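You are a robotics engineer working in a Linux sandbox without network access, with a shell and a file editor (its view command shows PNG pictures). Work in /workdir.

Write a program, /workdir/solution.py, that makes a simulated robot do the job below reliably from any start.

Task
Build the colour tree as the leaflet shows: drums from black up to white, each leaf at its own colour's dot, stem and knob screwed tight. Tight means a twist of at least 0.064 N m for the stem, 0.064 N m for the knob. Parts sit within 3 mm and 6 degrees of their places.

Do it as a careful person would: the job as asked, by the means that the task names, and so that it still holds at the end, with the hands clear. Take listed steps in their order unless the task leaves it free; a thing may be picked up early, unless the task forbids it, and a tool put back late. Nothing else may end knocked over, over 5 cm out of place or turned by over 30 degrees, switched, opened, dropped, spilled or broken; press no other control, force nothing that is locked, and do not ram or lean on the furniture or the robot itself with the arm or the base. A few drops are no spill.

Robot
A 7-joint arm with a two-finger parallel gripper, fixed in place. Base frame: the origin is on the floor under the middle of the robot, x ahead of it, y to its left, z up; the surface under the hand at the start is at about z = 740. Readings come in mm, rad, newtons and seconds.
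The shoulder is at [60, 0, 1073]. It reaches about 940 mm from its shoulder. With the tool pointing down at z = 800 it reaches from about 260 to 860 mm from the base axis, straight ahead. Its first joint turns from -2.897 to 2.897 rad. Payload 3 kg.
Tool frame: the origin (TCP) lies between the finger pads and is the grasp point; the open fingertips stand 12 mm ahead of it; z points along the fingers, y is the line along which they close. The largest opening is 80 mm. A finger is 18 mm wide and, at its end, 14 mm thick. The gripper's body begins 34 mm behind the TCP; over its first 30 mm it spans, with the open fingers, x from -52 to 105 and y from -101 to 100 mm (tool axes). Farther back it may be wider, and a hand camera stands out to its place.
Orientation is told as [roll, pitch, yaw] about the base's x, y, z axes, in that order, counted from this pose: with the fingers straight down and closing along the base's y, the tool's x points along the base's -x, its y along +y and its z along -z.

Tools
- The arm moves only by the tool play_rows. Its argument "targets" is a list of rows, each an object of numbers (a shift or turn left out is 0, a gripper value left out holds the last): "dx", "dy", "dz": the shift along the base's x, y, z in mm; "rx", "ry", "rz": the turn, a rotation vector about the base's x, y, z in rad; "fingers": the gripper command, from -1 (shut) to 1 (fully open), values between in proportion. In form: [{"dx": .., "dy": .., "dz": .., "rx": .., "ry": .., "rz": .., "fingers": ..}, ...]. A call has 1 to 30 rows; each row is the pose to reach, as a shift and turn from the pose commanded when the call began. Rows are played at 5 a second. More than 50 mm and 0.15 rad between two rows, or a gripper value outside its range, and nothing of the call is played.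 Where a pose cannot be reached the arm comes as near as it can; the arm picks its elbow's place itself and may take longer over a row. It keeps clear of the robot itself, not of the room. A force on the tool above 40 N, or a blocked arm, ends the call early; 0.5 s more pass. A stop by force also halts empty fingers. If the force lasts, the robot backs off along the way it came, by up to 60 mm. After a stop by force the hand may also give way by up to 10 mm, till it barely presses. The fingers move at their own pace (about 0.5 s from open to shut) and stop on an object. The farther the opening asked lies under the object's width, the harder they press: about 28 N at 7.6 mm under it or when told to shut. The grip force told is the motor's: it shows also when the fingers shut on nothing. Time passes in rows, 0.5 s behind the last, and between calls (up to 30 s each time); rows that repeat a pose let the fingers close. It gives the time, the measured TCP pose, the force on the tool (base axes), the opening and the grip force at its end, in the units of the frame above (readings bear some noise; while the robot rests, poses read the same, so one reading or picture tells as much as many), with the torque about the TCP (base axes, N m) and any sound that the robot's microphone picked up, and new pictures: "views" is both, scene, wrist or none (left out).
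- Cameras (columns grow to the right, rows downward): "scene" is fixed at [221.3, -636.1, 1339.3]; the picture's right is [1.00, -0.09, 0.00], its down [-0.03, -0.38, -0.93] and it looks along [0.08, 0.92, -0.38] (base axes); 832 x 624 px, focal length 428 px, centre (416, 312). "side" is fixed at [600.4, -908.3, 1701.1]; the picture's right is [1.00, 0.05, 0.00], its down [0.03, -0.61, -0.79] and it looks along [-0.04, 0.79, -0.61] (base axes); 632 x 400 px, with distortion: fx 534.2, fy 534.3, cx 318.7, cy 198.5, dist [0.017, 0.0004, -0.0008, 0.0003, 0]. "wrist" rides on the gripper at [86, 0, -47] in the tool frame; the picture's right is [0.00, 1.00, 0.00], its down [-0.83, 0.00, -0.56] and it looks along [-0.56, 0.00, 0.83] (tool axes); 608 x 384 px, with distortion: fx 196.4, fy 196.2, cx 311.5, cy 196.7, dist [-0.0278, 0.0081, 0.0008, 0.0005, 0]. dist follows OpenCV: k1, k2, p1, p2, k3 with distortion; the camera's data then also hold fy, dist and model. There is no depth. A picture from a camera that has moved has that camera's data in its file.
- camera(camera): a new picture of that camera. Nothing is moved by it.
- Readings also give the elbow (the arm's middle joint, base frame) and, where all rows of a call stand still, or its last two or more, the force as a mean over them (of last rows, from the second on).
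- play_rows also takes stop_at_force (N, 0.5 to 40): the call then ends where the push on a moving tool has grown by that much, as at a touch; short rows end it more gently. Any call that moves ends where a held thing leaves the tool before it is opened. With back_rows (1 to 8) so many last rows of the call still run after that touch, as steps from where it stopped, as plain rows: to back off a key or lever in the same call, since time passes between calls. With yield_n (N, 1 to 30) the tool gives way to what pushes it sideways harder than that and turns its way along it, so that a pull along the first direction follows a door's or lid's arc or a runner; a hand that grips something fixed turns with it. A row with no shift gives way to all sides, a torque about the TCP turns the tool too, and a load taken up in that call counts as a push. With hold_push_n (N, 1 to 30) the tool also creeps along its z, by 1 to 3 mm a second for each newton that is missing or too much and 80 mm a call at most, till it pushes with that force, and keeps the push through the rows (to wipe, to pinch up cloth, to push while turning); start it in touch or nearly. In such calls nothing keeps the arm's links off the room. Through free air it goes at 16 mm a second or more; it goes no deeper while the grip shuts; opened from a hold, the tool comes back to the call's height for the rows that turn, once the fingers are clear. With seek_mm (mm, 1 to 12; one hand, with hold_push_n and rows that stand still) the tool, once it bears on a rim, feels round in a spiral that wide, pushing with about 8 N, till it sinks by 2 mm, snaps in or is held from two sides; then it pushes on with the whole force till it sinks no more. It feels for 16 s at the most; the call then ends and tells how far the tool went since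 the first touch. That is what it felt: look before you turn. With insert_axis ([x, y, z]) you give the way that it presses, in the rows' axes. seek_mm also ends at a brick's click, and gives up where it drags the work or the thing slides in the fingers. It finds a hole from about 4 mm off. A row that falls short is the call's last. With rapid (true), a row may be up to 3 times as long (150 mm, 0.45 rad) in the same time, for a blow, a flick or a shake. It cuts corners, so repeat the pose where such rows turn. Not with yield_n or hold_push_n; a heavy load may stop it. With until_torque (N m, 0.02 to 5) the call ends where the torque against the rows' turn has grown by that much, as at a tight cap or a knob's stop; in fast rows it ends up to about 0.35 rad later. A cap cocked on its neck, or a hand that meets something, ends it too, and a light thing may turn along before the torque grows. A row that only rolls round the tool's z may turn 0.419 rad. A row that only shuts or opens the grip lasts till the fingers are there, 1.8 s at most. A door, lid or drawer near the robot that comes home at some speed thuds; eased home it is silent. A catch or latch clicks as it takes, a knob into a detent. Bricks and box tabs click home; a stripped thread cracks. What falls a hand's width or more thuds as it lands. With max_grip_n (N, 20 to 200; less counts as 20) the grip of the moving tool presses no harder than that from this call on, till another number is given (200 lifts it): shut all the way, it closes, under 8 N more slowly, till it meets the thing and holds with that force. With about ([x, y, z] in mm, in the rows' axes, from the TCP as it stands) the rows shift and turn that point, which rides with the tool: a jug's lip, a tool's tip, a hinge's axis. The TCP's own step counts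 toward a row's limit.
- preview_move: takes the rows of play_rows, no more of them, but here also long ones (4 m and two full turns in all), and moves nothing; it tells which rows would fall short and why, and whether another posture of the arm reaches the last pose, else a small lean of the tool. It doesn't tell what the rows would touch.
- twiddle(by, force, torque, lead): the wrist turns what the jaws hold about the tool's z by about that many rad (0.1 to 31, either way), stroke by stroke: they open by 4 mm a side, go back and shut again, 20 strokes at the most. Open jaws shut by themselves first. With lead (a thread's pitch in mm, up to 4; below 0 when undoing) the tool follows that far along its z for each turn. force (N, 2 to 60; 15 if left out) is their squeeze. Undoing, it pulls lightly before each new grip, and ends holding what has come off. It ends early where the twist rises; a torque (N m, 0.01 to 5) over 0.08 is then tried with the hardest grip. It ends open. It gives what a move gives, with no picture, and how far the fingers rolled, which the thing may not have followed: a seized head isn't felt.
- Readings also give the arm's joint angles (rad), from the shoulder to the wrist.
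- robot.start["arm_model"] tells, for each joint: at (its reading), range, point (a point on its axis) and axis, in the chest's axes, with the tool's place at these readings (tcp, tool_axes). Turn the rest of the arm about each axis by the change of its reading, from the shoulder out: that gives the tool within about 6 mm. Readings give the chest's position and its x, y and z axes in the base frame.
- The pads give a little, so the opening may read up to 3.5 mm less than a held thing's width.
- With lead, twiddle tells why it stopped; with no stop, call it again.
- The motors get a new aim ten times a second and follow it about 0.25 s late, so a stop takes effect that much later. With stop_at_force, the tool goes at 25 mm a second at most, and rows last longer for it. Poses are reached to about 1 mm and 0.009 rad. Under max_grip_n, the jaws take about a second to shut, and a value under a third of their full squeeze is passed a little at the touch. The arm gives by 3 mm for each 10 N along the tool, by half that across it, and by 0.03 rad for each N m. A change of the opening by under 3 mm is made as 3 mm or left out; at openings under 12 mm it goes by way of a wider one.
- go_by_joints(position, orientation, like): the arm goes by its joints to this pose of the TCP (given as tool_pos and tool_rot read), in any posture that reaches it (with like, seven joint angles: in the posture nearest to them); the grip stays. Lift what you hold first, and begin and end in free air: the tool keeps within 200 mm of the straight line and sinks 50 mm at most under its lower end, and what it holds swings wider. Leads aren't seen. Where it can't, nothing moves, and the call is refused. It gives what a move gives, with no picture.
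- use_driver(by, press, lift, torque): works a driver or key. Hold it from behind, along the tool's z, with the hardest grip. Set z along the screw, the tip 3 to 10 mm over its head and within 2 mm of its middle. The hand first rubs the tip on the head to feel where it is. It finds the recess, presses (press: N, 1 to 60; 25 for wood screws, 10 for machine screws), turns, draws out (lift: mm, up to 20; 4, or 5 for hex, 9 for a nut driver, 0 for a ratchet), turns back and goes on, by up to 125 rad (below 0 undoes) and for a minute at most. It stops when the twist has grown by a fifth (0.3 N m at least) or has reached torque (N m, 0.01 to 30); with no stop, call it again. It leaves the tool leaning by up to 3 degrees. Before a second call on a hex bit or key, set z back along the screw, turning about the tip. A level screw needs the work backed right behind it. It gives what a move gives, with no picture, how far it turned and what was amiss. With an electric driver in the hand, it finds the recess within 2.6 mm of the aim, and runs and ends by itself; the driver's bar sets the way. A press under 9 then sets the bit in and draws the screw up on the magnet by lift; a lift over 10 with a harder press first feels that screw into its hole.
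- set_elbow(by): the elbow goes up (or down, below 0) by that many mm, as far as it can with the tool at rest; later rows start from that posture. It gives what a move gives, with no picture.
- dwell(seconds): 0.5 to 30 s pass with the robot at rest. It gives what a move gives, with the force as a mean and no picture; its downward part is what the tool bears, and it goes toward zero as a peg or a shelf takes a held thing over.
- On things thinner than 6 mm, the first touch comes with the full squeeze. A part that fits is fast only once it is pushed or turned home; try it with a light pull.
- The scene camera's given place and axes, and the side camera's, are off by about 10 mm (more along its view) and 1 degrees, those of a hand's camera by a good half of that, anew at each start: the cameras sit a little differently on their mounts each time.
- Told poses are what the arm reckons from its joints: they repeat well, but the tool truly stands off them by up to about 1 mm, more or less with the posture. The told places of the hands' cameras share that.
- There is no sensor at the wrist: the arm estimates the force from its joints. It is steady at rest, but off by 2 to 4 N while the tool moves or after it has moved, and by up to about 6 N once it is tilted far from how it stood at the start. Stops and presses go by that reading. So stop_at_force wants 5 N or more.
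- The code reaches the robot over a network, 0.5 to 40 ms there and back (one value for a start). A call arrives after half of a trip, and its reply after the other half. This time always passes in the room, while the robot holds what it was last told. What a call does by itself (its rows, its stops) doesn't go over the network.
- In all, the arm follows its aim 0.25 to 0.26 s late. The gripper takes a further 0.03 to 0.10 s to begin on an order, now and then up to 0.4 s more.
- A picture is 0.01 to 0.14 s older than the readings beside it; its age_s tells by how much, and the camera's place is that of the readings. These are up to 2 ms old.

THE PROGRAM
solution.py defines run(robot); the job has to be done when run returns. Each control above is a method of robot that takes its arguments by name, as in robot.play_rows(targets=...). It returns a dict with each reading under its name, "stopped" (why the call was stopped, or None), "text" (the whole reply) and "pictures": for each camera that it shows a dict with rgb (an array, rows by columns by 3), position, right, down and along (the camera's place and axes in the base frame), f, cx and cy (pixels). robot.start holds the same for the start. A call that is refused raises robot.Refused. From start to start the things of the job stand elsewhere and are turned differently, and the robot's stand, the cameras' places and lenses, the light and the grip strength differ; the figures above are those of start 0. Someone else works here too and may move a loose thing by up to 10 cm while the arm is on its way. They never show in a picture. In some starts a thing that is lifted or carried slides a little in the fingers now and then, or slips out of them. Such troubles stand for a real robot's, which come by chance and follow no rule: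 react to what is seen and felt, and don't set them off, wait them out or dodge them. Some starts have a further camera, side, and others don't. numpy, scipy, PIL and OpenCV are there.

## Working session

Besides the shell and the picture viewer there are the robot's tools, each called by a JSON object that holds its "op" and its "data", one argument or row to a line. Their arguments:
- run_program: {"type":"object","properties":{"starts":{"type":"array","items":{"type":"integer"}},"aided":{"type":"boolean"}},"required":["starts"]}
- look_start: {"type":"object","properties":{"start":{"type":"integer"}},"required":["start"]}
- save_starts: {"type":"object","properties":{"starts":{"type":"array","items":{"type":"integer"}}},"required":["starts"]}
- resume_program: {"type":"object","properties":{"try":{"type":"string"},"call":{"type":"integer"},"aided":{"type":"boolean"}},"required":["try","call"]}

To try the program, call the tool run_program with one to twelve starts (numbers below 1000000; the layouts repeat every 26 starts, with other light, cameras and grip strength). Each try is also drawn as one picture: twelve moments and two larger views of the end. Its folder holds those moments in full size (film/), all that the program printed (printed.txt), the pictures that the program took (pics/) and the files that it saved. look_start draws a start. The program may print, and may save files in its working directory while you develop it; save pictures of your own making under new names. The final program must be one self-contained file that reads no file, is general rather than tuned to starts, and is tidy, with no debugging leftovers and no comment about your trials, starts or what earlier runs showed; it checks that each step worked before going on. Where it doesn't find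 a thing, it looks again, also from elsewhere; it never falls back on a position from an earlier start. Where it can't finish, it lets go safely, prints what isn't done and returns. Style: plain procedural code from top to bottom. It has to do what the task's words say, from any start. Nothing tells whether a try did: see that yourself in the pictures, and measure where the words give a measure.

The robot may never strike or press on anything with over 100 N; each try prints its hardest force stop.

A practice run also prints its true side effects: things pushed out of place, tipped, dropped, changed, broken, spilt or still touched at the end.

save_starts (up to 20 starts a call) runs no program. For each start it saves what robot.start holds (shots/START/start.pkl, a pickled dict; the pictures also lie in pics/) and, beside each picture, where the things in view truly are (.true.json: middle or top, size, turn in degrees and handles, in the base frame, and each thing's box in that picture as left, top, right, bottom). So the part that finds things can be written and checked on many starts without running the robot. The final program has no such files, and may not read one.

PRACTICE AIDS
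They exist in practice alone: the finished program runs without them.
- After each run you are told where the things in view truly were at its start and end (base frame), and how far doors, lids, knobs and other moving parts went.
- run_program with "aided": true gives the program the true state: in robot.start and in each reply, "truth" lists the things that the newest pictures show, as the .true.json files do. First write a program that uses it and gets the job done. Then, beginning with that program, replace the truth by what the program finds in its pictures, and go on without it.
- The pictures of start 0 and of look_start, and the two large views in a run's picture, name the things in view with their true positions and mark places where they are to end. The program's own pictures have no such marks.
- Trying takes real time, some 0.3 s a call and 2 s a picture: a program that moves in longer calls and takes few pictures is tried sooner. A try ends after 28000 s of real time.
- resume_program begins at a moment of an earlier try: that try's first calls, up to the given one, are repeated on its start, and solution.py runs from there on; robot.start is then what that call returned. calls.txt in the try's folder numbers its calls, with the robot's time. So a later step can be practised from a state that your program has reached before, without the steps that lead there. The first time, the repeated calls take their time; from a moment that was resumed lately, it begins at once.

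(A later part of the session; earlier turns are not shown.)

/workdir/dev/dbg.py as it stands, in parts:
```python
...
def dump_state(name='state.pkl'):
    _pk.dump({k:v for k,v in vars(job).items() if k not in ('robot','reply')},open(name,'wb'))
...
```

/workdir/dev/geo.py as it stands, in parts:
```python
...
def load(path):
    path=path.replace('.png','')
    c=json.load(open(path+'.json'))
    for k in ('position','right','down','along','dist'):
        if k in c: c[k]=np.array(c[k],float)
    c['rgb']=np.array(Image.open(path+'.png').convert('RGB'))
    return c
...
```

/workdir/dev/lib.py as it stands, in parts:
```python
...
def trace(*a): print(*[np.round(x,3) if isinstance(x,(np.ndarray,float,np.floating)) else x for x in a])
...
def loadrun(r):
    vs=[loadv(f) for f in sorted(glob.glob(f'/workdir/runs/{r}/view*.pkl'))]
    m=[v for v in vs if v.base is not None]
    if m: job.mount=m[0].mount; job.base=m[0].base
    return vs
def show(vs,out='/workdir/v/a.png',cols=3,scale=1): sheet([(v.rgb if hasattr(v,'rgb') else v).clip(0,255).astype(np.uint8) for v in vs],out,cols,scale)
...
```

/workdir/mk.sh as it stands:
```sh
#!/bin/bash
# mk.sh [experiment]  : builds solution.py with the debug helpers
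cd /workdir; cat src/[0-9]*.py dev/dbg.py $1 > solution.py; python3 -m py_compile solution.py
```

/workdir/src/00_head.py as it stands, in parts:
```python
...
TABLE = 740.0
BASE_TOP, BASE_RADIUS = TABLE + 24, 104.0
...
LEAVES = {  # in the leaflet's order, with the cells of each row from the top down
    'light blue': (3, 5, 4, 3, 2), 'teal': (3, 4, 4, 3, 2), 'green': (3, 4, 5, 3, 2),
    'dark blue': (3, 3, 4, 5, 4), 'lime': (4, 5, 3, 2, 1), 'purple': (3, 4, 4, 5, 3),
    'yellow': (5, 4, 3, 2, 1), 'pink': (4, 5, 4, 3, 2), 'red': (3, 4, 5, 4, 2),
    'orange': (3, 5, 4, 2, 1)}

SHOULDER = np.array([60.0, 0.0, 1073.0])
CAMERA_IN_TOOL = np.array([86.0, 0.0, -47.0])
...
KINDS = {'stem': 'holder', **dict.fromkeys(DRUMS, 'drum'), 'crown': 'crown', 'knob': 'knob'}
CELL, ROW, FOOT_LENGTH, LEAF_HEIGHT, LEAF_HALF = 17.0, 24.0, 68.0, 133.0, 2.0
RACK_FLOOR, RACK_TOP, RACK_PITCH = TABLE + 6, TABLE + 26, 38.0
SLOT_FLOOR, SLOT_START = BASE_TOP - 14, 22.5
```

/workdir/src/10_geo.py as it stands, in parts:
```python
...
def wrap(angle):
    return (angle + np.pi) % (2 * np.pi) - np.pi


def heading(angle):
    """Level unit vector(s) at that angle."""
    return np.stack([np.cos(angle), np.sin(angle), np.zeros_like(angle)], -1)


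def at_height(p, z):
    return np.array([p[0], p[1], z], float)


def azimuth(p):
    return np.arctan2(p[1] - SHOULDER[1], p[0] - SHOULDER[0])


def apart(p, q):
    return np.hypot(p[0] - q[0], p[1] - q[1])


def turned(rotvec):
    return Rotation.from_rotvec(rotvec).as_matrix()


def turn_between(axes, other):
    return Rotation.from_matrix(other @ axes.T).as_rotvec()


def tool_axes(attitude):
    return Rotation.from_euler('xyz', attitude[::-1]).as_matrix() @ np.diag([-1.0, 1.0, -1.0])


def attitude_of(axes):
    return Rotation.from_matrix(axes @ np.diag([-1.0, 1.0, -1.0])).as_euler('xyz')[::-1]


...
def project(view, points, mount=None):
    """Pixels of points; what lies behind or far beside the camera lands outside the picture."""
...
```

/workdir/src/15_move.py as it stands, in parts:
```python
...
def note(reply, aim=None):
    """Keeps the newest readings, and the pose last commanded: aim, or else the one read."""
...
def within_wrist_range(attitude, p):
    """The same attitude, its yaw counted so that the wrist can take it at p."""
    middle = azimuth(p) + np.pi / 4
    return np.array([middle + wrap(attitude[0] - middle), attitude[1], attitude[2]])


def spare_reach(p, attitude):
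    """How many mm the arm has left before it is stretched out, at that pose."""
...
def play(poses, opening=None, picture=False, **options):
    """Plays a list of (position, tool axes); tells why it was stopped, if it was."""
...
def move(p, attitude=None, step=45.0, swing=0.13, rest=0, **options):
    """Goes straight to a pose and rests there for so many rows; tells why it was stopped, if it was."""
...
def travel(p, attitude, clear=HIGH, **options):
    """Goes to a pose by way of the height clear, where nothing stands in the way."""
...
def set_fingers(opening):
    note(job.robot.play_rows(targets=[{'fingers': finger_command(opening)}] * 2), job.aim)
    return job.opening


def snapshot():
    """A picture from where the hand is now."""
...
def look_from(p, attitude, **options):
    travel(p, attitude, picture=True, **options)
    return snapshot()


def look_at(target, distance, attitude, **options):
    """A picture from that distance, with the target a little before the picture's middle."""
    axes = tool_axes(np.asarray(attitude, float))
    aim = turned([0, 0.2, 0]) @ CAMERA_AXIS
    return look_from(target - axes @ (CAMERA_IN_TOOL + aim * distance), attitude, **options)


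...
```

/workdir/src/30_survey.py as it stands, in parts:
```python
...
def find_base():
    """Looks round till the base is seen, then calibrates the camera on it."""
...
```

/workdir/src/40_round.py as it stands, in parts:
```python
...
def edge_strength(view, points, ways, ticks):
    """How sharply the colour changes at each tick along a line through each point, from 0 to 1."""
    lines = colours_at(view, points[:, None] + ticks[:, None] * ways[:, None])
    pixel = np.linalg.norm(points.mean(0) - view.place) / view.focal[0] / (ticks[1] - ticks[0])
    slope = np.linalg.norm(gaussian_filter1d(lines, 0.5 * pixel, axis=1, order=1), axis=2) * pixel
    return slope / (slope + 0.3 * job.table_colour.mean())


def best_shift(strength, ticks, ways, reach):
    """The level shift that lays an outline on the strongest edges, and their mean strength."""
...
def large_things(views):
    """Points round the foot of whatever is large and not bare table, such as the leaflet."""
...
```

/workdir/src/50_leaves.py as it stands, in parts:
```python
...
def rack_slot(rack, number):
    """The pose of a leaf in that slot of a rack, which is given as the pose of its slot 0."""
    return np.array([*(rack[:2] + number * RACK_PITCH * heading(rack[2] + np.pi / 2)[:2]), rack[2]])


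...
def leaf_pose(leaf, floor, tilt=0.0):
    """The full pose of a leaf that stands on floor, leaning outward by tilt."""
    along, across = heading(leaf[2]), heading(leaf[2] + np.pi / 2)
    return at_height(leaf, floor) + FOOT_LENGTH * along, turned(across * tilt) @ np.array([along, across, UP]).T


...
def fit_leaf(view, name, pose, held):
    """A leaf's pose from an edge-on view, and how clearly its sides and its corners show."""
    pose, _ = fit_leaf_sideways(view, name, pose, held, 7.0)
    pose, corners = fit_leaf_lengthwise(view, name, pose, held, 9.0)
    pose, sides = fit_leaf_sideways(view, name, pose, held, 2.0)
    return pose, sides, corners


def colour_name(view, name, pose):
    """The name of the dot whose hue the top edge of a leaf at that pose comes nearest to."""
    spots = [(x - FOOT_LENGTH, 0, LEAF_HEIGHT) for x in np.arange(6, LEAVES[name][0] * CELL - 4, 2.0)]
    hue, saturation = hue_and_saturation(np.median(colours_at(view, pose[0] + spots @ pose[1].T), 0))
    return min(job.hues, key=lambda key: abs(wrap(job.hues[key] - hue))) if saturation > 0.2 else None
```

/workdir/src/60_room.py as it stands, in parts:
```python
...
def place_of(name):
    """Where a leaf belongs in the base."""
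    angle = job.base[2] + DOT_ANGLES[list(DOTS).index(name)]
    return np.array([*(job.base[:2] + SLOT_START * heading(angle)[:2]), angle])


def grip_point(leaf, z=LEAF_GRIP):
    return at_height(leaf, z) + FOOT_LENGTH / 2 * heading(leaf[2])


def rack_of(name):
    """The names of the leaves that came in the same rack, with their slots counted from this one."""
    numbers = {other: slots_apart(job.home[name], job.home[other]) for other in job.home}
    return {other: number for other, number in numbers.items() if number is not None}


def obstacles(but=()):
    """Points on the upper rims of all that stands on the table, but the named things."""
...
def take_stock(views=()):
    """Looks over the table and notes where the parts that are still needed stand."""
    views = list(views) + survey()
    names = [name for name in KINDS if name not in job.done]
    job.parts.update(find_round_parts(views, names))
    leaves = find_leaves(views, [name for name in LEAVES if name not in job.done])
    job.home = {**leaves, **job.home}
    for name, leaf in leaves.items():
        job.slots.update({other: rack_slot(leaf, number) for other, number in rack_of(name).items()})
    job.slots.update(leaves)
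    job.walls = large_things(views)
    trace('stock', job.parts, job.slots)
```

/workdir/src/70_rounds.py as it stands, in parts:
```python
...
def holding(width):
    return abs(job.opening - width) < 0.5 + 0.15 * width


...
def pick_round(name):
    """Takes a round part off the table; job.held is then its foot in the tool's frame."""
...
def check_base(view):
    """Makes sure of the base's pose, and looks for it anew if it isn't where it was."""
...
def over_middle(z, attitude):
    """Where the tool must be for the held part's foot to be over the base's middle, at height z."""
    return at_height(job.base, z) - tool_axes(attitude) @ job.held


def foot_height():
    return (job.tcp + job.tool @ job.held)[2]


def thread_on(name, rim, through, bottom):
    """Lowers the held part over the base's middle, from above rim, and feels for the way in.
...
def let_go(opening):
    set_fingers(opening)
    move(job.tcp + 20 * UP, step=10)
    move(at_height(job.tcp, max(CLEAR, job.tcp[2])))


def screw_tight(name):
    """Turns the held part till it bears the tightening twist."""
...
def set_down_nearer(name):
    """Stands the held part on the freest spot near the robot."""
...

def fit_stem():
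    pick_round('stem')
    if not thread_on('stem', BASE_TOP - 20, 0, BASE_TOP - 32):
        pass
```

```bash
cd /workdir && python3 - <<'E'
s=open('src/70_rounds.py').read()
s=s[:s.index("def fit_stem():")]+'''def fit_stem():
    pick_round('stem')
    seated = BASE_TOP - SHAPES['holder'][-1][1]
    return thread_on('stem', seated + 11, seated + 6.3, seated) and screw_tight('stem')


def fit_drum(name):
    pick_round(name)
    seat = BASE_TOP + DRUM_HEIGHT * DRUMS.index(name)
    return thread_on(name, STEM_TIP, STEM_SHOULDER - 8, max(seat - 3, STEM_TIP - 52))


def fit_crown():
    pick_round('crown')
    return thread_on('crown', STEM_TIP, STACK_TOP + 4, STACK_TOP - 3)


def fit_knob():
    pick_round('knob')
    if abs(job.attitude[1]) > 0.04:
        set_down_nearer('knob')
        pick_round('knob')
    return thread_on('knob', STEM_TIP, STEM_TIP - 3, STEM_SHOULDER) and screw_tight('knob')


'''
open('src/70_rounds.py','w').write(s)
s=open('src/60_room.py').read()
s=s.replace("    job.walls = large_things(views)\n","    job.views, job.walls = views, large_things(views)\n")
open('src/60_room.py','w').write(s)
s=open('src/00_head.py').read()
s=s[:s.index("SHOULDER = np")]+'''CELL, ROW, FOOT_LENGTH, LEAF_HEIGHT, LEAF_HALF = 17.0, 24.0, 68.0, 133.0, 2.0
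RACK_FLOOR, RACK_TOP, RACK_PITCH = TABLE + 6, TABLE + 26, 38.0
SLOT_FLOOR, SLOT_START = BASE_TOP - 14, 22.5
DRUMS = ('black drum', 'dark grey drum', 'mid grey drum', 'pale grey drum', 'white drum')
DRUM_HEIGHT = 24.0
STACK_TOP, STEM_SHOULDER, STEM_TIP = BASE_TOP + 120, BASE_TOP + 134, BASE_TOP + 145
KINDS = {'stem': 'holder', **dict.fromkeys(DRUMS, 'drum'), 'crown': 'crown', 'knob': 'knob'}
SHAPES = {  # outlines of the round parts as (radius, height); the stem stands in a holder
    'drum': ((19.6, 0), (19.6, 24)), 'knob': ((14, 0), (14, 14), (9, 20)),
    'holder': ((25.5, 0), (25.5, 20)), 'crown': ((35.3, 0), (35.3, 3))}
GRIPS = {'holder': (144, 11), 'drum': (22, 38), 'crown': (18, 27), 'knob': (16, 28)}  # height, width
LEAF_GRIP = RACK_FLOOR + 128
TWIST = 0.1

SHOULDER = np.array([60.0, 0.0, 1073.0])
CAMERA_IN_TOOL = np.array([86.0, 0.0, -47.0])
CAMERA_AXIS = np.array([-0.562, 0.0, 0.827])
UP = np.array([0.0, 0.0, 1.0])
CLEAR, HIGH = TABLE + 215, TABLE + 335  # heights that clear the tree, and also the leaflet
SPARE = 20.0

job = SimpleNamespace()


class Stuck(Exception):
    """A step can't be finished."""


'''
open('src/00_head.py','w').write(s)
E
cat > src/80_planting.py <<'E'
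# ---------------------------------------------------------------- handling the leaves

def facing(leaf):
    """The attitude in which the camera looks at a leaf's stepped edge."""
    return within_wrist_range((leaf[2] + np.pi, 0, 0), grip_point(leaf))


def sight_leaf(name):
    """Corrects a leaf's place from above it; tells whether it is there."""
    for _ in range(3):
        leaf = job.slots[name]
        view = look_from(grip_point(leaf, LEAF_GRIP + 41), facing(leaf), clear=CLEAR, opening=30)
        pose, sides, corners = fit_leaf(view, name, leaf_pose(leaf, RACK_FLOOR), False)
        seen = np.array([*(pose[0] - FOOT_LENGTH * pose[1][:, 0])[:2], np.arctan2(pose[1][1, 0], pose[1][0, 0])])
        trace('leaf', name, seen, seen - leaf, sides, corners, colour_name(view, name, pose))
        if sides < 0.3 or colour_name(view, name, pose) != name:
            return False
        job.slots[name] = seen
        if apart(seen, leaf) < 4 and abs(wrap(seen[2] - leaf[2])) < 0.04:
            return True
    return False


def grip_leaf(name, z=LEAF_GRIP):
    """Shuts the fingers on a leaf in its rack; job.held is then its pose in the tool's frame."""
    if not sight_leaf(name):
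        return False
    leaf = job.slots[name]
    move(grip_point(leaf, LEAF_GRIP + 22), facing(leaf), opening=20)
    if not move(grip_point(leaf, z), facing(leaf), step=5, rest=2, stop_at_force=8):
        set_fingers(0)
        corner, axes = leaf_pose(leaf, RACK_FLOOR)
        job.held = ((corner - job.tcp) @ job.tool * [1, 0, 1], np.diag([1.0, -1.0, -1.0]))
        if holding(2 * LEAF_HALF):
            return True
    let_go(20)
    return False


def rack_paths(start, plans, pivots):
    """Poses of a gripped leaf's middle as it turns its rack about pivots and drives it, by turns."""
    poses = [np.tile(start, (len(plans), 1))]
    for stage in range(3):
        turn, share, drive = plans[:, 3 * stage:3 * stage + 3].T
        x, y, angle = poses[-1].T
        pivot = pivots * np.clip(share, 0, 1)
        for t in (0.25, 0.5, 0.75, 1):
            new = angle + t * turn
            poses.append(np.stack([x + pivot * (np.sin(new) - np.sin(angle)),
                                   y + pivot * (np.cos(angle) - np.cos(new)), new], 1))
        x, y, angle = poses[-1].T
        poses += [np.stack([x - t * drive * np.sin(angle), y + t * drive * np.cos(angle), angle], 1)
                  for t in (1 / 3, 2 / 3, 1)]
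    return np.stack(poses, 1)


def plan_steering(handle):
    """A way to slide a rack by one of its leaves, so that all in it are in reach, near its home."""
    rack = rack_of(handle)
    middle = RACK_PITCH * (min(rack.values()) + max(rack.values())) / 2
    start, home = ([*grip_point(leaf)[:2], leaf[2]] for leaf in (job.slots[handle], job.home[handle]))
    left = RACK_PITCH * np.array([number for name, number in rack.items() if name not in job.done])
    points = obstacles(rack)
    points = points[(np.linalg.norm(points[:, :2] - start[:2], axis=1) < 300) & (points[:, 2] < STACK_TOP - 30)]
    weights = np.where(points[:, 2] < BASE_TOP - 1, 1.0, 6.0)

    def cost(plans):
        paths = rack_paths(start, plans, middle)
        places, along, across = paths * [1, 1, 0], heading(paths[..., 2]), heading(paths[..., 2] + np.pi / 2)
        centres = places + middle * across
        gaps = np.maximum(np.abs(along @ points.T - np.sum(centres * along, 2)[..., None]) - 42,
                          np.abs(across @ points.T - np.sum(centres * across, 2)[..., None]) - 96)
        contact = (np.maximum(5 - gaps, 0) * weights).max(2)
        reach = np.linalg.norm((places - SHOULDER)[..., :2], axis=2).max(1)
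        ends = np.linalg.norm((places[:, -1:] + left[:, None] * across[:, -1:] - SHOULDER)[..., :2], axis=2).max(1)
        away = np.linalg.norm(centres[:, -1] - at_height(home, 0) - middle * heading(home[2] + np.pi / 2), axis=1)
        length = np.linalg.norm(np.diff(paths, axis=1) * [1, 1, 95], axis=2).sum(1)
        return (contact.max(1) + contact.mean(1) + 5 * np.maximum(reach - 790, 0) + 5 * np.maximum(ends - 776, 0)
                + 0.3 * np.hypot(away, 95 * wrap(paths[:, -1, 2] - home[2])) + 0.04 * length)

    chance = np.random.default_rng(0)
    spread = np.tile([0.5, 0.6, 50], 3)
    plans = np.tile([0, 0.5, 0], 3) + chance.normal(size=(1500, 9)) * spread
    for _ in range(25):
        best = plans[np.argsort(cost(plans))[:40]]
        spread = spread * 0.85
        plans = np.concatenate([best, np.repeat(best, 10, 0) + chance.normal(size=(400, 9)) * spread * 0.5])
    trace('plan', handle, best[0], cost(best[:1]))
    return rack_paths(start, best[:1], middle)[0]


def steer_rack(handle):
    """Slides a rack over the table by one of its leaves."""
    if not grip_leaf(handle, LEAF_GRIP - 8):
        return False
    z, yaw, angle = job.aim[0][2], facing(job.slots[handle])[0], job.slots[handle][2]
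    for x, y, new in plan_steering(handle)[1:]:
        if move(np.array([x, y, z]), (yaw + new - angle, 0, 0), step=6, swing=0.05, stop_at_force=15):
            break
    angle = job.attitude[0] + np.pi
    leaf = np.array([*(job.tcp - FOOT_LENGTH / 2 * heading(angle))[:2], angle])
    job.slots.update({name: rack_slot(leaf, number) for name, number in rack_of(handle).items()})
    let_go(20)
    return True


def pick_leaf(name):
    """Draws a leaf out of its rack. A rack out of reach is first slid nearer, and later back."""
    def spare(other):
        return spare_reach(grip_point(job.slots[other]), facing(job.slots[other]))

    returned = False
    for _ in range(6):
        if name not in job.slots:
            take_stock()
            continue
        mates = [other for other in rack_of(name) if other not in job.done]
        astray = apart(job.slots[name], job.home[name]) > 20 or abs(wrap(job.slots[name][2] - job.home[name][2])) > 0.2
        if spare(name) < SPARE:
            going = steer_rack(max(mates, key=spare))
        elif mates == [name] and astray and not returned:
            going = returned = steer_rack(name)
        else:
            going = grip_leaf(name)
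            if going:
                move(job.aim[0] + 28 * UP, step=8)
                foot = job.tcp + 115 * UP - 128 * UP
                lean = turned(0.1 * (spare(name) < 50) * heading(azimuth(foot) - np.pi / 2))
                move(foot + lean @ (128 * UP), within_wrist_range(attitude_of(lean @ job.tool), foot), step=20)
                if holding(2 * LEAF_HALF):
                    return
        if not going:
            take_stock()
    raise Stuck(f'the {name} leaf could not be picked up')


def leaf_in_hand():
    return job.tcp + job.tool @ job.held[0], job.tool @ job.held[1]


def over_slot(name, height, outward=0.0, sideways=0.0, tilt=0.0):
    """The tool's pose that has the held leaf's corner so far from the outer end of its slot's mouth."""
    corner, axes = leaf_pose(place_of(name), BASE_TOP + height, tilt)
    tool = axes @ job.held[1].T
    return corner + outward * heading(place_of(name)[2]) + sideways * axes[:, 1] - tool @ job.held[0], tool


def go(pose, **options):
    return move(pose[0], within_wrist_range(attitude_of(pose[1]), pose[0]), **options)


def corner_depth():
    return BASE_TOP - leaf_in_hand()[0][2]


def sight_held_leaf(name, view):
    """Measures how the leaf lies in the fingers."""
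    (corner, axes), sides, corners = fit_leaf(view, name, leaf_in_hand(), True)
    held = ((corner - view.tcp) @ view.tool, view.tool.T @ axes)
    trace('in hand', name, held[0], held[0] - job.held[0], turn_between(np.diag([1.0, -1, -1]), held[1]), sides, corners)
    if sides > 0.3:
        job.held = held


def slip_into_slot(name, sweep, inset):
    """Sweeps the tilted leaf's corner across its slot till it drops in, then rights the leaf and seats it."""
    tilt = next((t for t in (0.15, 0.12) if spare_reach(over_slot(name, 5, 8, 0, t)[0], attitude_of(over_slot(name, 5, 8, 0, t)[1])) > 15), 0.09)
    if go(over_slot(name, 12, 7, 0, tilt), step=15, swing=0.05) or go(over_slot(name, 3, -inset, 0, tilt), step=4, rest=1):
        return False
    zigzag = zip(np.linspace(0.5, -2.5, 13), np.sin(np.arange(13) * np.pi / 4) * sweep)
    play([over_slot(name, height, -inset, side, tilt) for height, side in zigzag])
    play([over_slot(name, height, -inset, 0, tilt) for height in (-3.5, -4.5, -5.5, -6.5)], stop_at_force=6)
    trace('probe', name, corner_depth(), job.reply['ft_force'])
    if corner_depth() < 4.5:
        return False
    play([over_slot(name, -6, 0.7, 0, t) for t in np.r_[tilt, np.linspace(tilt, 0, 8)]]
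         + [over_slot(name, height) for height in (-8, -10, -12, -14, -16, -17)], stop_at_force=8)
    trace('seat', name, corner_depth(), job.reply['ft_force'], job.attitude[1:])
    return corner_depth() > 11 and holding(2 * LEAF_HALF)


def fit_leaf_in_base(name):
    pick_leaf(name)
    p, tool = over_slot(name, 135, 10)
    travel(p, attitude_of(tool), p[2], picture=True)
    check_base(snapshot())
    for sweep, inset in ((2, 1.8), (3, 3), (3.5, 1), (4, 4)):
        go(over_slot(name, 60, 10), step=20, rest=2, picture=True)
        if not holding(2 * LEAF_HALF):
            return False
        view = snapshot()
        check_base(view)
        sight_held_leaf(name, view)
        if slip_into_slot(name, sweep, inset):
            return True
        move(job.tcp + 18 * UP, step=5)
    return False


E
cat > dev/x6.py <<'E'
def run(robot):
    job.robot, job.mount = robot, np.zeros(6)
    job.parts, job.slots, job.home, job.done = {}, {}, {}, []
    note(robot.start)
    take_stock(find_base())
    steps = [('stem', fit_stem)] + [(n, lambda n=n: fit_drum(n)) for n in DRUMS] + [(n, lambda n=n: fit_leaf_in_base(n)) for n in LEAVES] + [('crown', fit_crown), ('knob', fit_knob)]
    for name, step in steps:
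        trace('=====', name); dump_state('state_%s.pkl' % name)
        if not step():
            print('FAILED', name, job.reply['time_s']); snapshot(); return
        let_go(job.opening + 10)
        job.done.append(name)
    look_at(at_height(job.base, 820), 300, (azimuth(job.base), 0.1, 0))
    print('done')
E
./mk.sh dev/x6.py
```

```text
(no output)
```

{"op": "run_program", "data": {
  "starts": [2],
  "aided": true
}}

```text
start 2: the program ran to its end; ended at 189 s after 122 calls; force stops 0; side effects: tree stem is still touched; picture: runs/015_start2/film.png
truly, at the start (base frame, mm): red colour leaf middle [716.0, 222.0, 813.0], turned -150.0 degrees; orange colour leaf middle [262.0, 461.0, 813.0], turned -133.0 degrees; yellow colour leaf middle [754.0, 156.0, 813.0], turned -150.0 degrees; lime colour leaf middle [346.0, 383.0, 813.0], turned -133.0 degrees; green colour leaf middle [234.0, 487.0, 813.0], turned -133.0 degrees; teal colour leaf middle [742.0, 193.0, 813.0], turned -150.0 degrees; light blue colour leaf middle [318.0, 409.0, 813.0], turned -133.0 degrees; dark blue colour leaf middle [773.0, 123.0, 813.0], turned -150.0 degrees; purple colour leaf middle [697.0, 254.0, 813.0], turned -150.0 degrees; pink colour leaf middle [290.0, 435.0, 813.0], turned -133.0 degrees; black drum middle [511.0, 37.0, 752.0], turned -38.0 degrees; dark grey drum middle [321.0, 177.0, 752.0], turned 140.0 degrees; mid grey drum middle [117.0, 377.0, 752.0], turned -70.0 degrees; pale grey drum middle [631.0, 122.0, 752.0], turned -35.0 degrees; white drum middle [236.0, 348.0, 752.0], turned -178.0 degrees; crown disc middle [798.0, -126.0, 747.0], turned 60.0 degrees
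truly, at the end (base frame, mm): red colour leaf middle [716.0, 222.0, 813.0], turned -150.0 degrees; orange colour leaf middle [262.0, 461.0, 813.0], turned -133.0 degrees; yellow colour leaf middle [754.0, 156.0, 813.0], turned -150.0 degrees; lime colour leaf middle [346.0, 383.0, 813.0], turned -133.0 degrees; green colour leaf middle [234.0, 487.0, 813.0], turned -133.0 degrees; teal colour leaf middle [742.0, 193.0, 813.0], turned -150.0 degrees; light blue colour leaf middle [318.0, 409.0, 813.0], turned -133.0 degrees; dark blue colour leaf middle [773.0, 123.0, 813.0], turned -150.0 degrees; purple colour leaf middle [697.0, 254.0, 813.0], turned -150.0 degrees; pink colour leaf middle [290.0, 435.0, 813.0], turned -133.0 degrees; black drum middle [511.0, 37.0, 752.0], turned -38.0 degrees; dark grey drum middle [321.0, 177.0, 752.0], turned 140.0 degrees; mid grey drum middle [117.0, 377.0, 752.0], turned -70.0 degrees; pale grey drum middle [631.0, 122.0, 752.0], turned -35.0 degrees; white drum middle [236.0, 348.0, 752.0], turned -178.0 degrees; crown disc middle [798.0, -126.0, 747.0], turned 60.0 degrees
FAILED stem 188.1
```

```bash
cd /workdir/runs/015_start2 && grep -n "=====" log.txt; sed -n '/=====/,$p' log.txt | cut -c1-210 | head -40; grep felt log.txt | cut -c1-120
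```

```text
44:===== stem
===== stem
attitude [1.818 0.    0.   ] 35.24 185.889
play [228.4 595.5 954.6] [ 1.814 -0.004  0.   ] err [-0.288  0.13  -0.4  ] F [-0.9, -0.5, 1.4] 80.1  t 82.9
view 16
sight stem [228.588 597.37  740.   ] [-0.1  2.   0. ] 0.447
play [228.3 596.9 919.8] [ 1.814 -0.004  0.   ] err [-0.288 -0.47  -0.2  ] F [0.3, 0.2, 0.7] 33.3  t 84.3
view 17
sight stem [228.488 598.17  740.   ] [-0.1  0.8  0. ] 0.398
play [228.3 598.8 910.7] [1.822 0.005 0.002] err [-0.188  0.63   0.7  ] F [-0.4, -1.1, 0.5] 33.3  t 85.0
play [228.8 597.9 883.9] [1.822 0.005 0.002] err [ 0.312 -0.27  -0.1  ] F [-0.4, -0.2, 1.5] 33.3  t 87.1
held stem [ -0.101   0.    143.801] 11.5
play [229.3 597.5 909.1] [ 1.822 -0.003 -0.   ] err [ 0.5 -0.2  0.3] F [-0.7, -0.6, -0.9] 11.5  t 89.6
play [ 229.4  597.2 1034.4] [1.815 0.001 0.002] err [ 0.1 -0.3 -0.6] F [1.2, 0.2, -0.3] 11.5  t 90.7
attitude [1.094 0.    0.   ] 97.079 293.973
play [ 489.6  275.3 1034.7] [ 1.094  0.002 -0.004] err [ 0.358 -0.28   0.3  ] F [-1.3, -1.1, 0.2] 11.5  t 93.5
play [489.3 275.5 920.6] [ 1.096  0.    -0.004] err [ 0.058 -0.08  -0.201] F [-0.1, -0.7, 0.6] 11.5  t 95.0
view 18
base [489.25  275.351   0.158] [-0.038 -0.319  0.   ] 10 10 0.055
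play [489.  275.3 909. ] [ 1.096  0.    -0.004] err [-0.204  0.039  0.199] F [-0.4, 0.5, 1.2] 11.5  t 96.2
view 19
base [489.384 274.938   0.158] [ 0.134 -0.414 -0.   ] 10 10 0.06
play [489.4 275.5 901.7] [ 1.096  0.    -0.004] err [ 0.062  0.652 -0.101] F [-1.7, 0.0, 1.5] 11.5  t 97.4
play [489.2 275.6 899.7] [ 1.096  0.    -0.004] err [-0.138  0.752 11.899] F [-1.3, -0.2, 2.2] 11.5 stopped in row 3: the force on the tool changed by as much as was asked; the commanded pose now lies on the ro
felt stem [0. 0. 0.] 755.9 [-1.3, -0.2, 2.2] True
play [489.4 275.5 903.7] [1.096 0.005 0.005] err [ 0.2 -0.1  0. ] F [-1.2, -1.4, -0.6] 11.5  t 99.3
play [490.4 274.5 903.8] [ 1.087 -0.004  0.008] err [-0.238 -0.348  0.099] F [-1.3, 0.2, 0.7] 11.5  t 100.2
play [490.9 275.  899.7] [ 1.087 -0.004  0.008] err [ 0.262  0.152 11.899] F [0.2, -0.2, 1.1] 11.5 stopped in row 4: the force on the tool changed by as much as was asked; the commanded pose now lies on the row
felt stem [1.3 0.  0. ] 755.905 [0.2, -0.2, 1.1] True
play [490.9 274.1 903.9] [ 1.096  0.    -0.004] err [ 0.  -0.9  0.2] F [-0.8, 0.8, -0.7] 11.5  t 102.3
play [489.7 276.1 903.6] [ 1.096  0.    -0.004] err [-0.288  0.126 -0.106] F [-1.4, 0.1, -0.1] 11.5  t 103.3
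play [490.3 276.6 899.8] [ 1.096  0.    -0.004] err [ 0.312  0.626 11.999] F [-1.9, -1.4, 1.4] 11.5 stopped in row 4: the force on the tool changed by as much as was asked; the commanded pose now lies on the ro
felt stem [0.65  1.126 0.   ] 756.0 [-1.9, -1.4, 1.4] True
play [490.1 275.7 903.7] [ 1.096  0.002 -0.004] err [-0.2 -0.9 -0.1] F [-1.5, -1.7, -0.4] 11.5  t 105.3
play [488.3 276.  903.4] [1.096 0.005 0.006] err [-0.388  0.026 -0.401] F [-1.0, -0.4, -0.9] 11.5  t 106.2
play [489.  275.3 899.9] [1.096 0.005 0.004] err [ 0.312 -0.674 12.099] F [-0.4, 0.9, 1.3] 11.5 stopped in row 4: the force on the tool changed by as much as was asked; the commanded pose now lies on the row's 
felt stem [-0.65   1.126  0.   ] 756.101 [-0.4, 0.9, 1.3] True
play [488.3 275.2 903.8] [ 1.096 -0.007  0.   ] err [-0.7 -0.1 -0.1] F [-1.2, -0.2, -0.2] 11.5  t 108.3
play [487.8 275.3 903.3] [ 1.094  0.001 -0.003] err [-0.238  0.452 -0.602] F [-1.9, -0.9, -0.4] 11.5  t 109.2
play [487.9 275.4 899.9] [ 1.096  0.001 -0.003] err [-0.138  0.552 12.099] F [-1.3, -0.6, 1.5] 11.5 stopped in row 3: the force on the tool changed by as much as was asked; the commanded pose now lies on the ro
felt stem [-1.3  0.   0. ] 756.1 [-1.3, -0.6, 1.5] True
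felt stem [0. 0. 0.] 755.9 [-1.3, -0.2, 2.2] True
felt stem [1.3 0.  0. ] 755.905 [0.2, -0.2, 1.1] True
felt stem [0.65  1.126 0.   ] 756.0 [-1.9, -1.4, 1.4] True
felt stem [-0.65   1.126  0.   ] 756.101 [-0.4, 0.9, 1.3] True
felt stem [-1.3  0.   0. ] 756.1 [-1.3, -0.6, 1.5] True
felt stem [-0.65  -1.126  0.   ] 756.0 [-0.7, -0.2, 1.4] True
felt stem [ 0.65  -1.126  0.   ] 755.902 [0.5, -1.3, 0.8] True
felt stem [2.6 0.  0. ] 756.101 [0.0, -2.3, 0.7] True
felt stem [2.103 1.528 0.   ] 755.9 [0.0, -0.8, -0.7] True
felt stem [0.803 2.473 0.   ] 756.1 [-0.2, -1.8, 1.4] True
felt stem [-0.803  2.473  0.   ] 755.801 [-0.3, -0.9, 0.8] True
felt stem [-2.103  1.528  0.   ] 755.9 [-1.5, 0.4, 1.2] True
felt stem [-2.6  0.   0. ] 755.901 [-0.9, 0.7, 0.4] True
felt stem [-2.103 -1.528  0.   ] 755.901 [-1.5, 1.0, 1.4] True
felt stem [-0.803 -2.473  0.   ] 755.8 [-0.7, -0.7, 0.7] True
felt stem [ 0.803 -2.473  0.   ] 755.999 [0.5, -0.1, 0.6] True
felt stem [ 2.103 -1.528  0.   ] 755.801 [-0.6, 0.5, -0.1] True
felt stem [4. 0. 0.] 755.8 [-2.3, -0.6, 2.1] True
felt stem [3.604 1.736 0.   ] 755.9 [-1.9, -0.1, -0.1] True
felt stem [2.494 3.127 0.   ] 755.9 [-1.2, -0.3, 3.0] True
felt stem [0.89 3.9  0.  ] 756.001 [-1.1, 0.4, 2.1] True
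felt stem [-0.89  3.9   0.  ] 755.599 [0.7, -2.3, 2.4] True
felt stem [-2.494  3.127  0.   ] 755.799 [-1.1, -0.7, 2.8] True
felt stem [-3.604  1.736  0.   ] 755.599 [-0.2, 1.0, 1.1] True
felt stem [-4.  0.  0.] 755.599 [-2.3, 0.6, -0.9] True
felt stem [-3.604 -1.736  0.   ] 755.499 [-0.8, -1.0, 0.8] True
felt stem [-2.494 -3.127  0.   ] 755.603 [-1.8, 0.4, 1.6] True
felt stem [-0.89 -3.9   0.  ] 755.603 [-2.7, 0.4, 1.8] True
felt stem [ 0.89 -3.9   0.  ] 755.699 [-0.7, 0.4, 2.0] True
felt stem [ 2.494 -3.127  0.   ] 755.699 [-0.6, -0.1, 1.5] True
felt stem [ 3.604 -1.736  0.   ] 755.403 [0.6, -1.0, 1.2] True
```

```bash
cd /workdir/dev && python3 - <<'E'
from lib import *
vs=loadrun('015_start2'); job.mount=vs[-1].mount
ims=[]
for v in vs[15:20]:
    im=cv2.resize((255*(v.rgb/255)**0.7).astype(np.uint8),None,fx=4,fy=4,interpolation=cv2.INTER_CUBIC)
    for s in (0,60,124,136):
        p=(project(v,v.tcp+v.tool@[0,0,s])+0.5)*4; cv2.circle(im,tuple(p.astype(int)),3,(0,255,0),-1)
    p=(project(v,at_height(v.base,764))+0.5)*4; cv2.circle(im,tuple(p.astype(int)),3,(0,160,255),-1)
    ims.append(im[100*4:340*4,272*4:352*4])
show(ims,cols=5)
E
```

```text
(no output)
```

View /workdir/v/a.png

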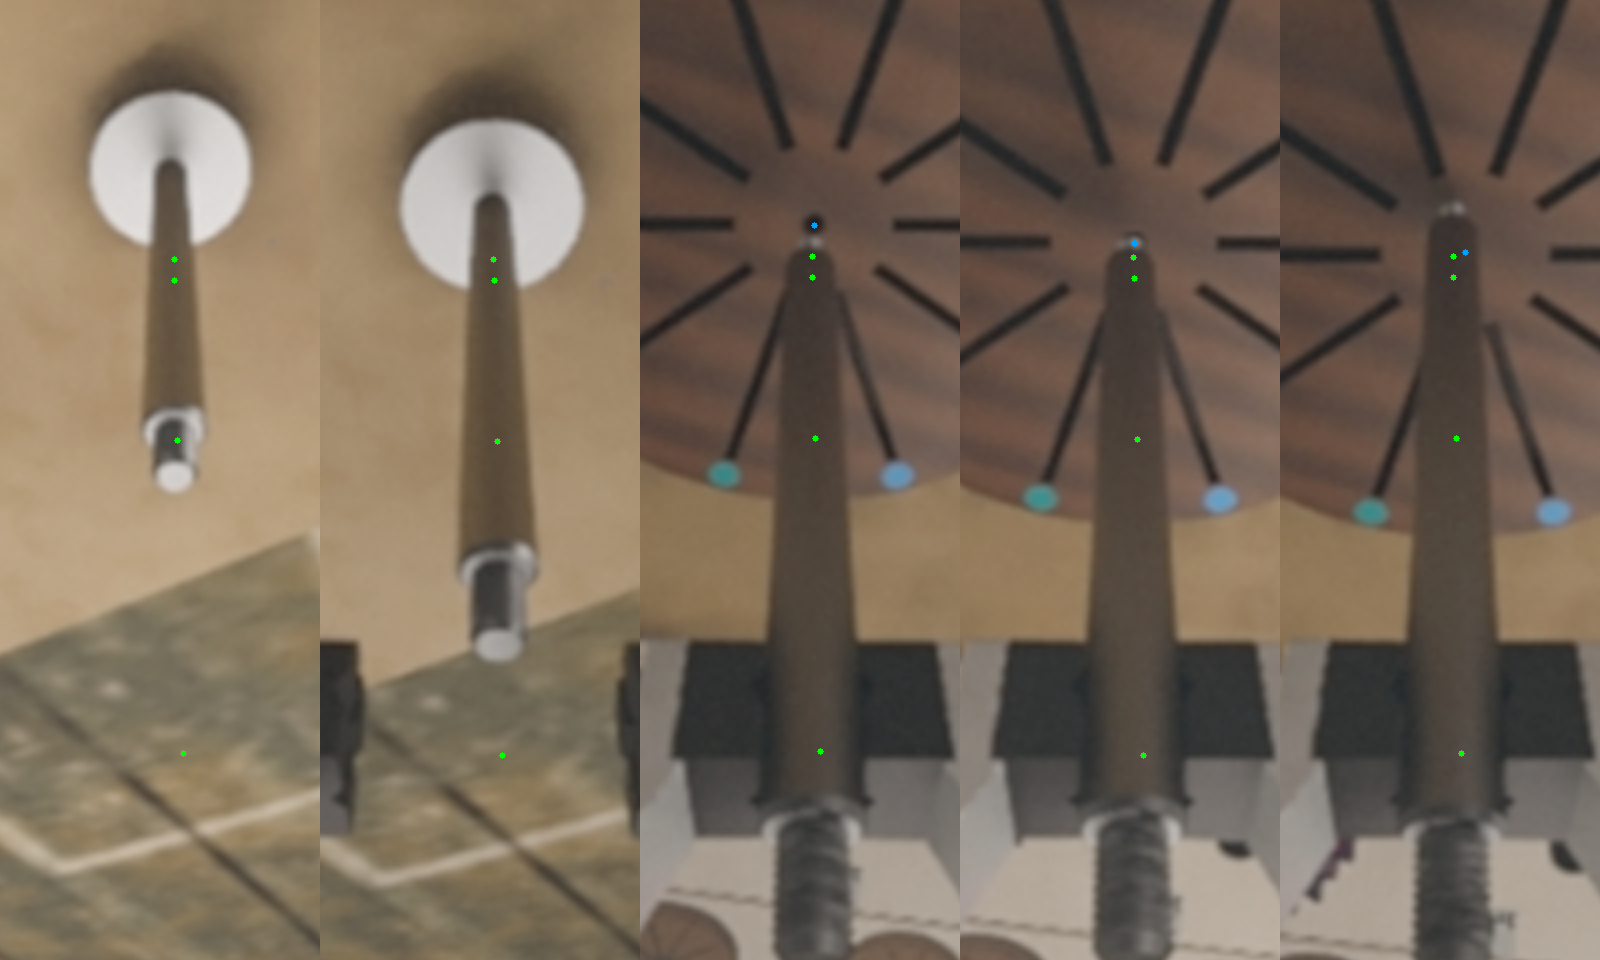

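```bash
cd /workdir && grep -n "" runs/015_start2/calls.txt | sed -n '24,40p' | cut -c1-150
cat > dev/mkstate.py <<'E'
import sys,pickle
d=pickle.load(open(sys.argv[1],'rb'))
if len(sys.argv)<3: d.pop('views',None)
open('/workdir/dev/st.py','w').write('STATE=%r\n'%pickle.dumps(d))
E
python3 dev/mkstate.py runs/015_start2/state_stem.pkl
cat > dev/x7.py <<'E'
def run(robot):
    vars(job).update(_pk.loads(STATE)); job.robot=robot; note(robot.start)
    job.base=np.array([489.384,274.938,0.158]); job.held=np.array([0,0,143.8]); att=np.array([1.094,0,0]); T=tool_axes(att)
    for off in ((0,0),(1.5,0),(-1.5,0),(0,1.5),(0,-1.5),(2.5,1),(-2.5,-1),(0,0)):
        o=T@[off[0],off[1],0]
        move(over_middle(760,att)+o,att,step=5,rest=2); move(over_middle(756.5,att)+o,att,step=5,rest=1); t=job.reply['time_s']
        note(robot.play_rows(targets=[{}]*10,hold_push_n=8,seek_mm=5))
        print(off,round(foot_height(),1),((job.tcp-over_middle(756,att))@T).round(1),round(job.reply['time_s']-t,1),job.reply['stopped'][:90])
        if foot_height()<752:
            move(over_middle(foot_height(),att),att,rest=2); set_fingers(20); set_fingers(0)
        move(job.tcp+16*UP,att,step=5,rest=1,picture=True); check_base(snapshot())
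E
./mk.sh "dev/st.py dev/x7.py"
```

```text
24:24 89.6 s play_rows
25:25 90.7 s play_rows
26:26 93.5 s play_rows
27:27 95.0 s play_rows
28:28 96.2 s play_rows
29:29 97.4 s play_rows
30:30 98.6 s play_rows
31:31 99.3 s play_rows
32:32 100.2 s play_rows
33:33 101.6 s play_rows
34:34 102.3 s play_rows
35:35 103.3 s play_rows
36:36 104.6 s play_rows
37:37 105.3 s play_rows
38:38 106.2 s play_rows
39:39 107.6 s play_rows
40:40 108.3 s play_rows
```

{"op": "resume_program", "data": {
  "try": "015_start2",
  "call": 28
}}

```text
start 2: the program crashed; ended at 116 s after 3 calls; force stops 0; side effects: tree stem is still touched; picture: runs/016_start2/film.png
truly, at the start (base frame, mm): red colour leaf middle [716.0, 222.0, 813.0], turned -150.0 degrees; orange colour leaf middle [262.0, 461.0, 813.0], turned -133.0 degrees; yellow colour leaf middle [754.0, 156.0, 813.0], turned -150.0 degrees; lime colour leaf middle [346.0, 383.0, 813.0], turned -133.0 degrees; green colour leaf middle [234.0, 487.0, 813.0], turned -133.0 degrees; teal colour leaf middle [742.0, 193.0, 813.0], turned -150.0 degrees; light blue colour leaf middle [318.0, 409.0, 813.0], turned -133.0 degrees; dark blue colour leaf middle [773.0, 123.0, 813.0], turned -150.0 degrees; purple colour leaf middle [697.0, 254.0, 813.0], turned -150.0 degrees; pink colour leaf middle [290.0, 435.0, 813.0], turned -133.0 degrees; black drum middle [511.0, 37.0, 752.0], turned -38.0 degrees; dark grey drum middle [321.0, 177.0, 752.0], turned 140.0 degrees; mid grey drum middle [117.0, 377.0, 752.0], turned -70.0 degrees; pale grey drum middle [631.0, 122.0, 752.0], turned -35.0 degrees; white drum middle [236.0, 348.0, 752.0], turned -178.0 degrees; crown disc middle [798.0, -126.0, 747.0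], turned 60.0 degrees
truly, at the end (base frame, mm): red colour leaf middle [716.0, 222.0, 813.0], turned -150.0 degrees; orange colour leaf middle [262.0, 461.0, 813.0], turned -133.0 degrees; yellow colour leaf middle [754.0, 156.0, 813.0], turned -150.0 degrees; lime colour leaf middle [346.0, 383.0, 813.0], turned -133.0 degrees; green colour leaf middle [234.0, 487.0, 813.0], turned -133.0 degrees; teal colour leaf middle [742.0, 193.0, 813.0], turned -150.0 degrees; light blue colour leaf middle [318.0, 409.0, 813.0], turned -133.0 degrees; dark blue colour leaf middle [773.0, 123.0, 813.0], turned -150.0 degrees; purple colour leaf middle [697.0, 254.0, 813.0], turned -150.0 degrees; pink colour leaf middle [290.0, 435.0, 813.0], turned -133.0 degrees; black drum middle [511.0, 37.0, 752.0], turned -38.0 degrees; dark grey drum middle [321.0, 177.0, 752.0], turned 140.0 degrees; mid grey drum middle [117.0, 377.0, 752.0], turned -70.0 degrees; pale grey drum middle [631.0, 122.0, 752.0], turned -35.0 degrees; white drum middle [236.0, 348.0, 752.0], turned -178.0 degrees; crown disc middle [798.0, -126.0, 747.0], turned 60.0 degrees
Traceback (most recent call last):
  File "solution.py", line 1286, in run
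    print(off,round(foot_height(),1),((job.tcp-over_middle(756,att))@T).round(1),round(job.reply['time_s']-t,1),job.reply['stopped'][:90])
                                                                                                                ~~~~~~~~~~~~~~~~~~~~^^^^^
TypeError: 'NoneType' object is not subscriptable
```

```bash
cd /workdir && sed -i "s/job.reply\['stopped'\]\[:90\]/[l[:110] for l in job.reply['text'].split('\\\\n') if 'stop' in l or 'touch' in l]/" dev/x7.py && ./mk.sh "dev/st.py dev/x7.py"
```

```text
(no output)
```

{"op": "resume_program", "data": {
  "try": "015_start2",
  "call": 28
}}

```text
start 2: the program ran to its end; ended at 291 s after 53 calls; force stops 0; side effects: tree stem is still touched; picture: runs/017_start2/film.png
truly, at the start (base frame, mm): red colour leaf middle [716.0, 222.0, 813.0], turned -150.0 degrees; orange colour leaf middle [262.0, 461.0, 813.0], turned -133.0 degrees; yellow colour leaf middle [754.0, 156.0, 813.0], turned -150.0 degrees; lime colour leaf middle [346.0, 383.0, 813.0], turned -133.0 degrees; green colour leaf middle [234.0, 487.0, 813.0], turned -133.0 degrees; teal colour leaf middle [742.0, 193.0, 813.0], turned -150.0 degrees; light blue colour leaf middle [318.0, 409.0, 813.0], turned -133.0 degrees; dark blue colour leaf middle [773.0, 123.0, 813.0], turned -150.0 degrees; purple colour leaf middle [697.0, 254.0, 813.0], turned -150.0 degrees; pink colour leaf middle [290.0, 435.0, 813.0], turned -133.0 degrees; black drum middle [511.0, 37.0, 752.0], turned -38.0 degrees; dark grey drum middle [321.0, 177.0, 752.0], turned 140.0 degrees; mid grey drum middle [117.0, 377.0, 752.0], turned -70.0 degrees; pale grey drum middle [631.0, 122.0, 752.0], turned -35.0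 degrees; white drum middle [236.0, 348.0, 752.0], turned -178.0 degrees; crown disc middle [798.0, -126.0, 747.0], turned 60.0 degrees
truly, at the end (base frame, mm): red colour leaf middle [716.0, 222.0, 813.0], turned -150.0 degrees; orange colour leaf middle [262.0, 461.0, 813.0], turned -133.0 degrees; yellow colour leaf middle [754.0, 156.0, 813.0], turned -150.0 degrees; lime colour leaf middle [346.0, 383.0, 813.0], turned -133.0 degrees; green colour leaf middle [234.0, 487.0, 813.0], turned -133.0 degrees; teal colour leaf middle [742.0, 193.0, 813.0], turned -150.0 degrees; light blue colour leaf middle [318.0, 409.0, 813.0], turned -133.0 degrees; dark blue colour leaf middle [773.0, 123.0, 813.0], turned -150.0 degrees; purple colour leaf middle [697.0, 254.0, 813.0], turned -150.0 degrees; pink colour leaf middle [290.0, 435.0, 813.0], turned -133.0 degrees; black drum middle [511.0, 37.0, 752.0], turned -38.0 degrees; dark grey drum middle [321.0, 177.0, 752.0], turned 140.0 degrees; mid grey drum middle [117.0, 377.0, 752.0], turned -70.0 degrees; pale grey drum middle [631.0, 122.0, 752.0], turned -35.0 degrees; white drum middle [236.0, 348.0, 752.0], turned -178.0 degrees; crown disc middle [798.0, -126.0, 747.0], turned 60.0 degrees
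(0, 0) 754.3 [2.8 3.1 1.7] 17.1 ['the tool went since the first touch: [-4.6, -1.8, -1.8]']
(1.5, 0) 744.3 [-1.2  1.5 11.7] 13.2 ['the tool went since the first touch: [0.2, 2.9, -9.9]', 'stopped in row 10: it sank and bears again, or is held from two sides; the commanded pose is now the measured ']
(-1.5, 0) 745.3 [-5.2 -5.2 10.7] 17.7 ['the tool went since the first touch: [5.8, 0.4, 0.8]']
(0, 1.5) 744.9 [-3.  -3.1 11.1] 17.8 ['the tool went since the first touch: [4.8, 0.2, 0.0]']
(0, -1.5) 744.7 [-0.6 -7.3 11.3] 17.8 ['the tool went since the first touch: [4.9, -2.0, 0.0]']
(2.5, 1) 745.1 [ 3.1 -4.2 10.9] 17.7 ['the tool went since the first touch: [4.0, -3.7, 0.0]']
(-2.5, -1) 745.5 [ 0.9 -4.3 10.5] 17.5 ['the tool went since the first touch: [2.0, -4.4, 0.2]']
(0, 0) 746.0 [ 3.5  3.8 10. ] 17.5 ['the tool went since the first touch: [-4.5, -1.5, 0.6]']
```

```bash
cd /workdir && cat >> src/40_round.py <<'E'
def fit_stem_end(view, end):
    """Where the lower end of the held stem is, near end, from the half of its outline that shows."""
    back = np.arctan2(view.tool[1, 0], view.tool[0, 0])
    rim, sides = np.radians(np.arange(-90, 91, 15)), np.radians([-90, 90] * 4)
    ways = heading(back + np.r_[rim, sides, rim[4:9]])
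    rings = [(5.5, 12)] * len(rim) + [(5.5, 17 + 5 * (k // 2)) for k in range(8)] + [(3, 0)] * 5
    radius, height = np.array(rings).T
    ticks = np.arange(-22, 22, 0.25)
    strength = edge_strength(view, end + ways * radius[:, None] + UP * height[:, None], ways, ticks)
    shift, score = best_shift(strength, ticks, ways, 10.0)
    return end + shift, score


E
cd dev && python3 - <<'E'
from lib import *
for r,sl in (('015_start2',slice(17,20)),('017_start2',slice(0,8))):
    vs=loadrun(r); job.mount=vs[-1].mount; job.table_colour=pickle.load(open('/workdir/runs/015_start2/state_stem.pkl','rb'))['table_colour']
    for v in vs[sl]:
        e=v.tcp+v.tool@[0,0,136]; f,s=fit_stem_end(v,e); print(r,(f-e)@v.tool,s)
E
cd .. && cat > dev/x7.py <<'E'
def run(robot):
    vars(job).update(_pk.loads(STATE)); job.robot=robot; note(robot.start)
    job.base=np.array([489.384,274.938,0.158]); end=np.array([0,0,136.]); att=np.array([1.094,0,0]); T=tool_axes(att)
    def pose(x,y,h,t):
        R=turned(np.cross(UP,T[:,1])*t)@T
        return at_height(job.base,BASE_TOP+h)+T@[x,y,0]-R@end,R
    dep=lambda:round((job.tcp+job.tool@end)[2]-BASE_TOP,1)
    for th in (0.15,):
      for ox,oy in ((0,0),(1,0),(-1,0),(0,1.5),(0,-1.5),(2,0),(-2,0),(1,1),(-1,-1),(0,0)):
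        go(pose(0,0,14,0),step=5,rest=2,picture=True); v=snapshot(); check_base(v)
        e,s=fit_stem_end(v,v.tcp+v.tool@end); end=(e-v.tcp)@v.tool
        go(pose(ox,oy-3.5,2,th),step=5,swing=0.05,rest=1)
        play([pose(ox,oy+y,h,th) for y,h in ((-3.5,0),(-3.5,-1),(-3,-1.3),(-2,-1.5),(-1,-1.5),(0,-1.5),(1,-1.8),(2,-2),(2,-2))]); a=dep(); F=np.array(job.reply['ft_force'])@T
        play([pose(ox,oy+1,-2.5,t) for t in np.linspace(th,0,6)]+[pose(ox,oy,-3,0)]*2); b=dep(); G=np.array(job.reply['ft_force'])@T
        s_=play([pose(ox,oy,h,0) for h in (-4,-5,-6)],stop_at_force=6)
        print((ox,oy),end.round(1),round(s,2),a,F.round(1),b,G.round(1),dep(),bool(s_))
        move(job.tcp+10*UP,step=4)
E
./mk.sh "dev/st.py dev/x7.py"
```

```text
015_start2 [ 2.897 -0.927  0.004] 0.34785254648576774
015_start2 [ 2.716 -1.059  0.004] 0.39669125472918
015_start2 [ 8.673 -0.247  0.017] 0.24435586477400578
017_start2 [-1.643 -2.528 -0.003] 0.4514538160525507
017_start2 [-0.199 -1.249  0.001] 0.23696786638200168
017_start2 [ 0.471 -1.483  0.001] 0.2391513531827809
017_start2 [ 1.132 -1.72  -0.005] 0.24912679201572882
017_start2 [ 0.572 -0.856  0.005] 0.2663492757508605
017_start2 [ 1.291 -0.992  0.004] 0.2629149443401915
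017_start2 [ 1.009 -1.755 -0.007] 0.24917361596905013
017_start2 [ 0.923 -1.264  0.006] 0.24571651107846643
```

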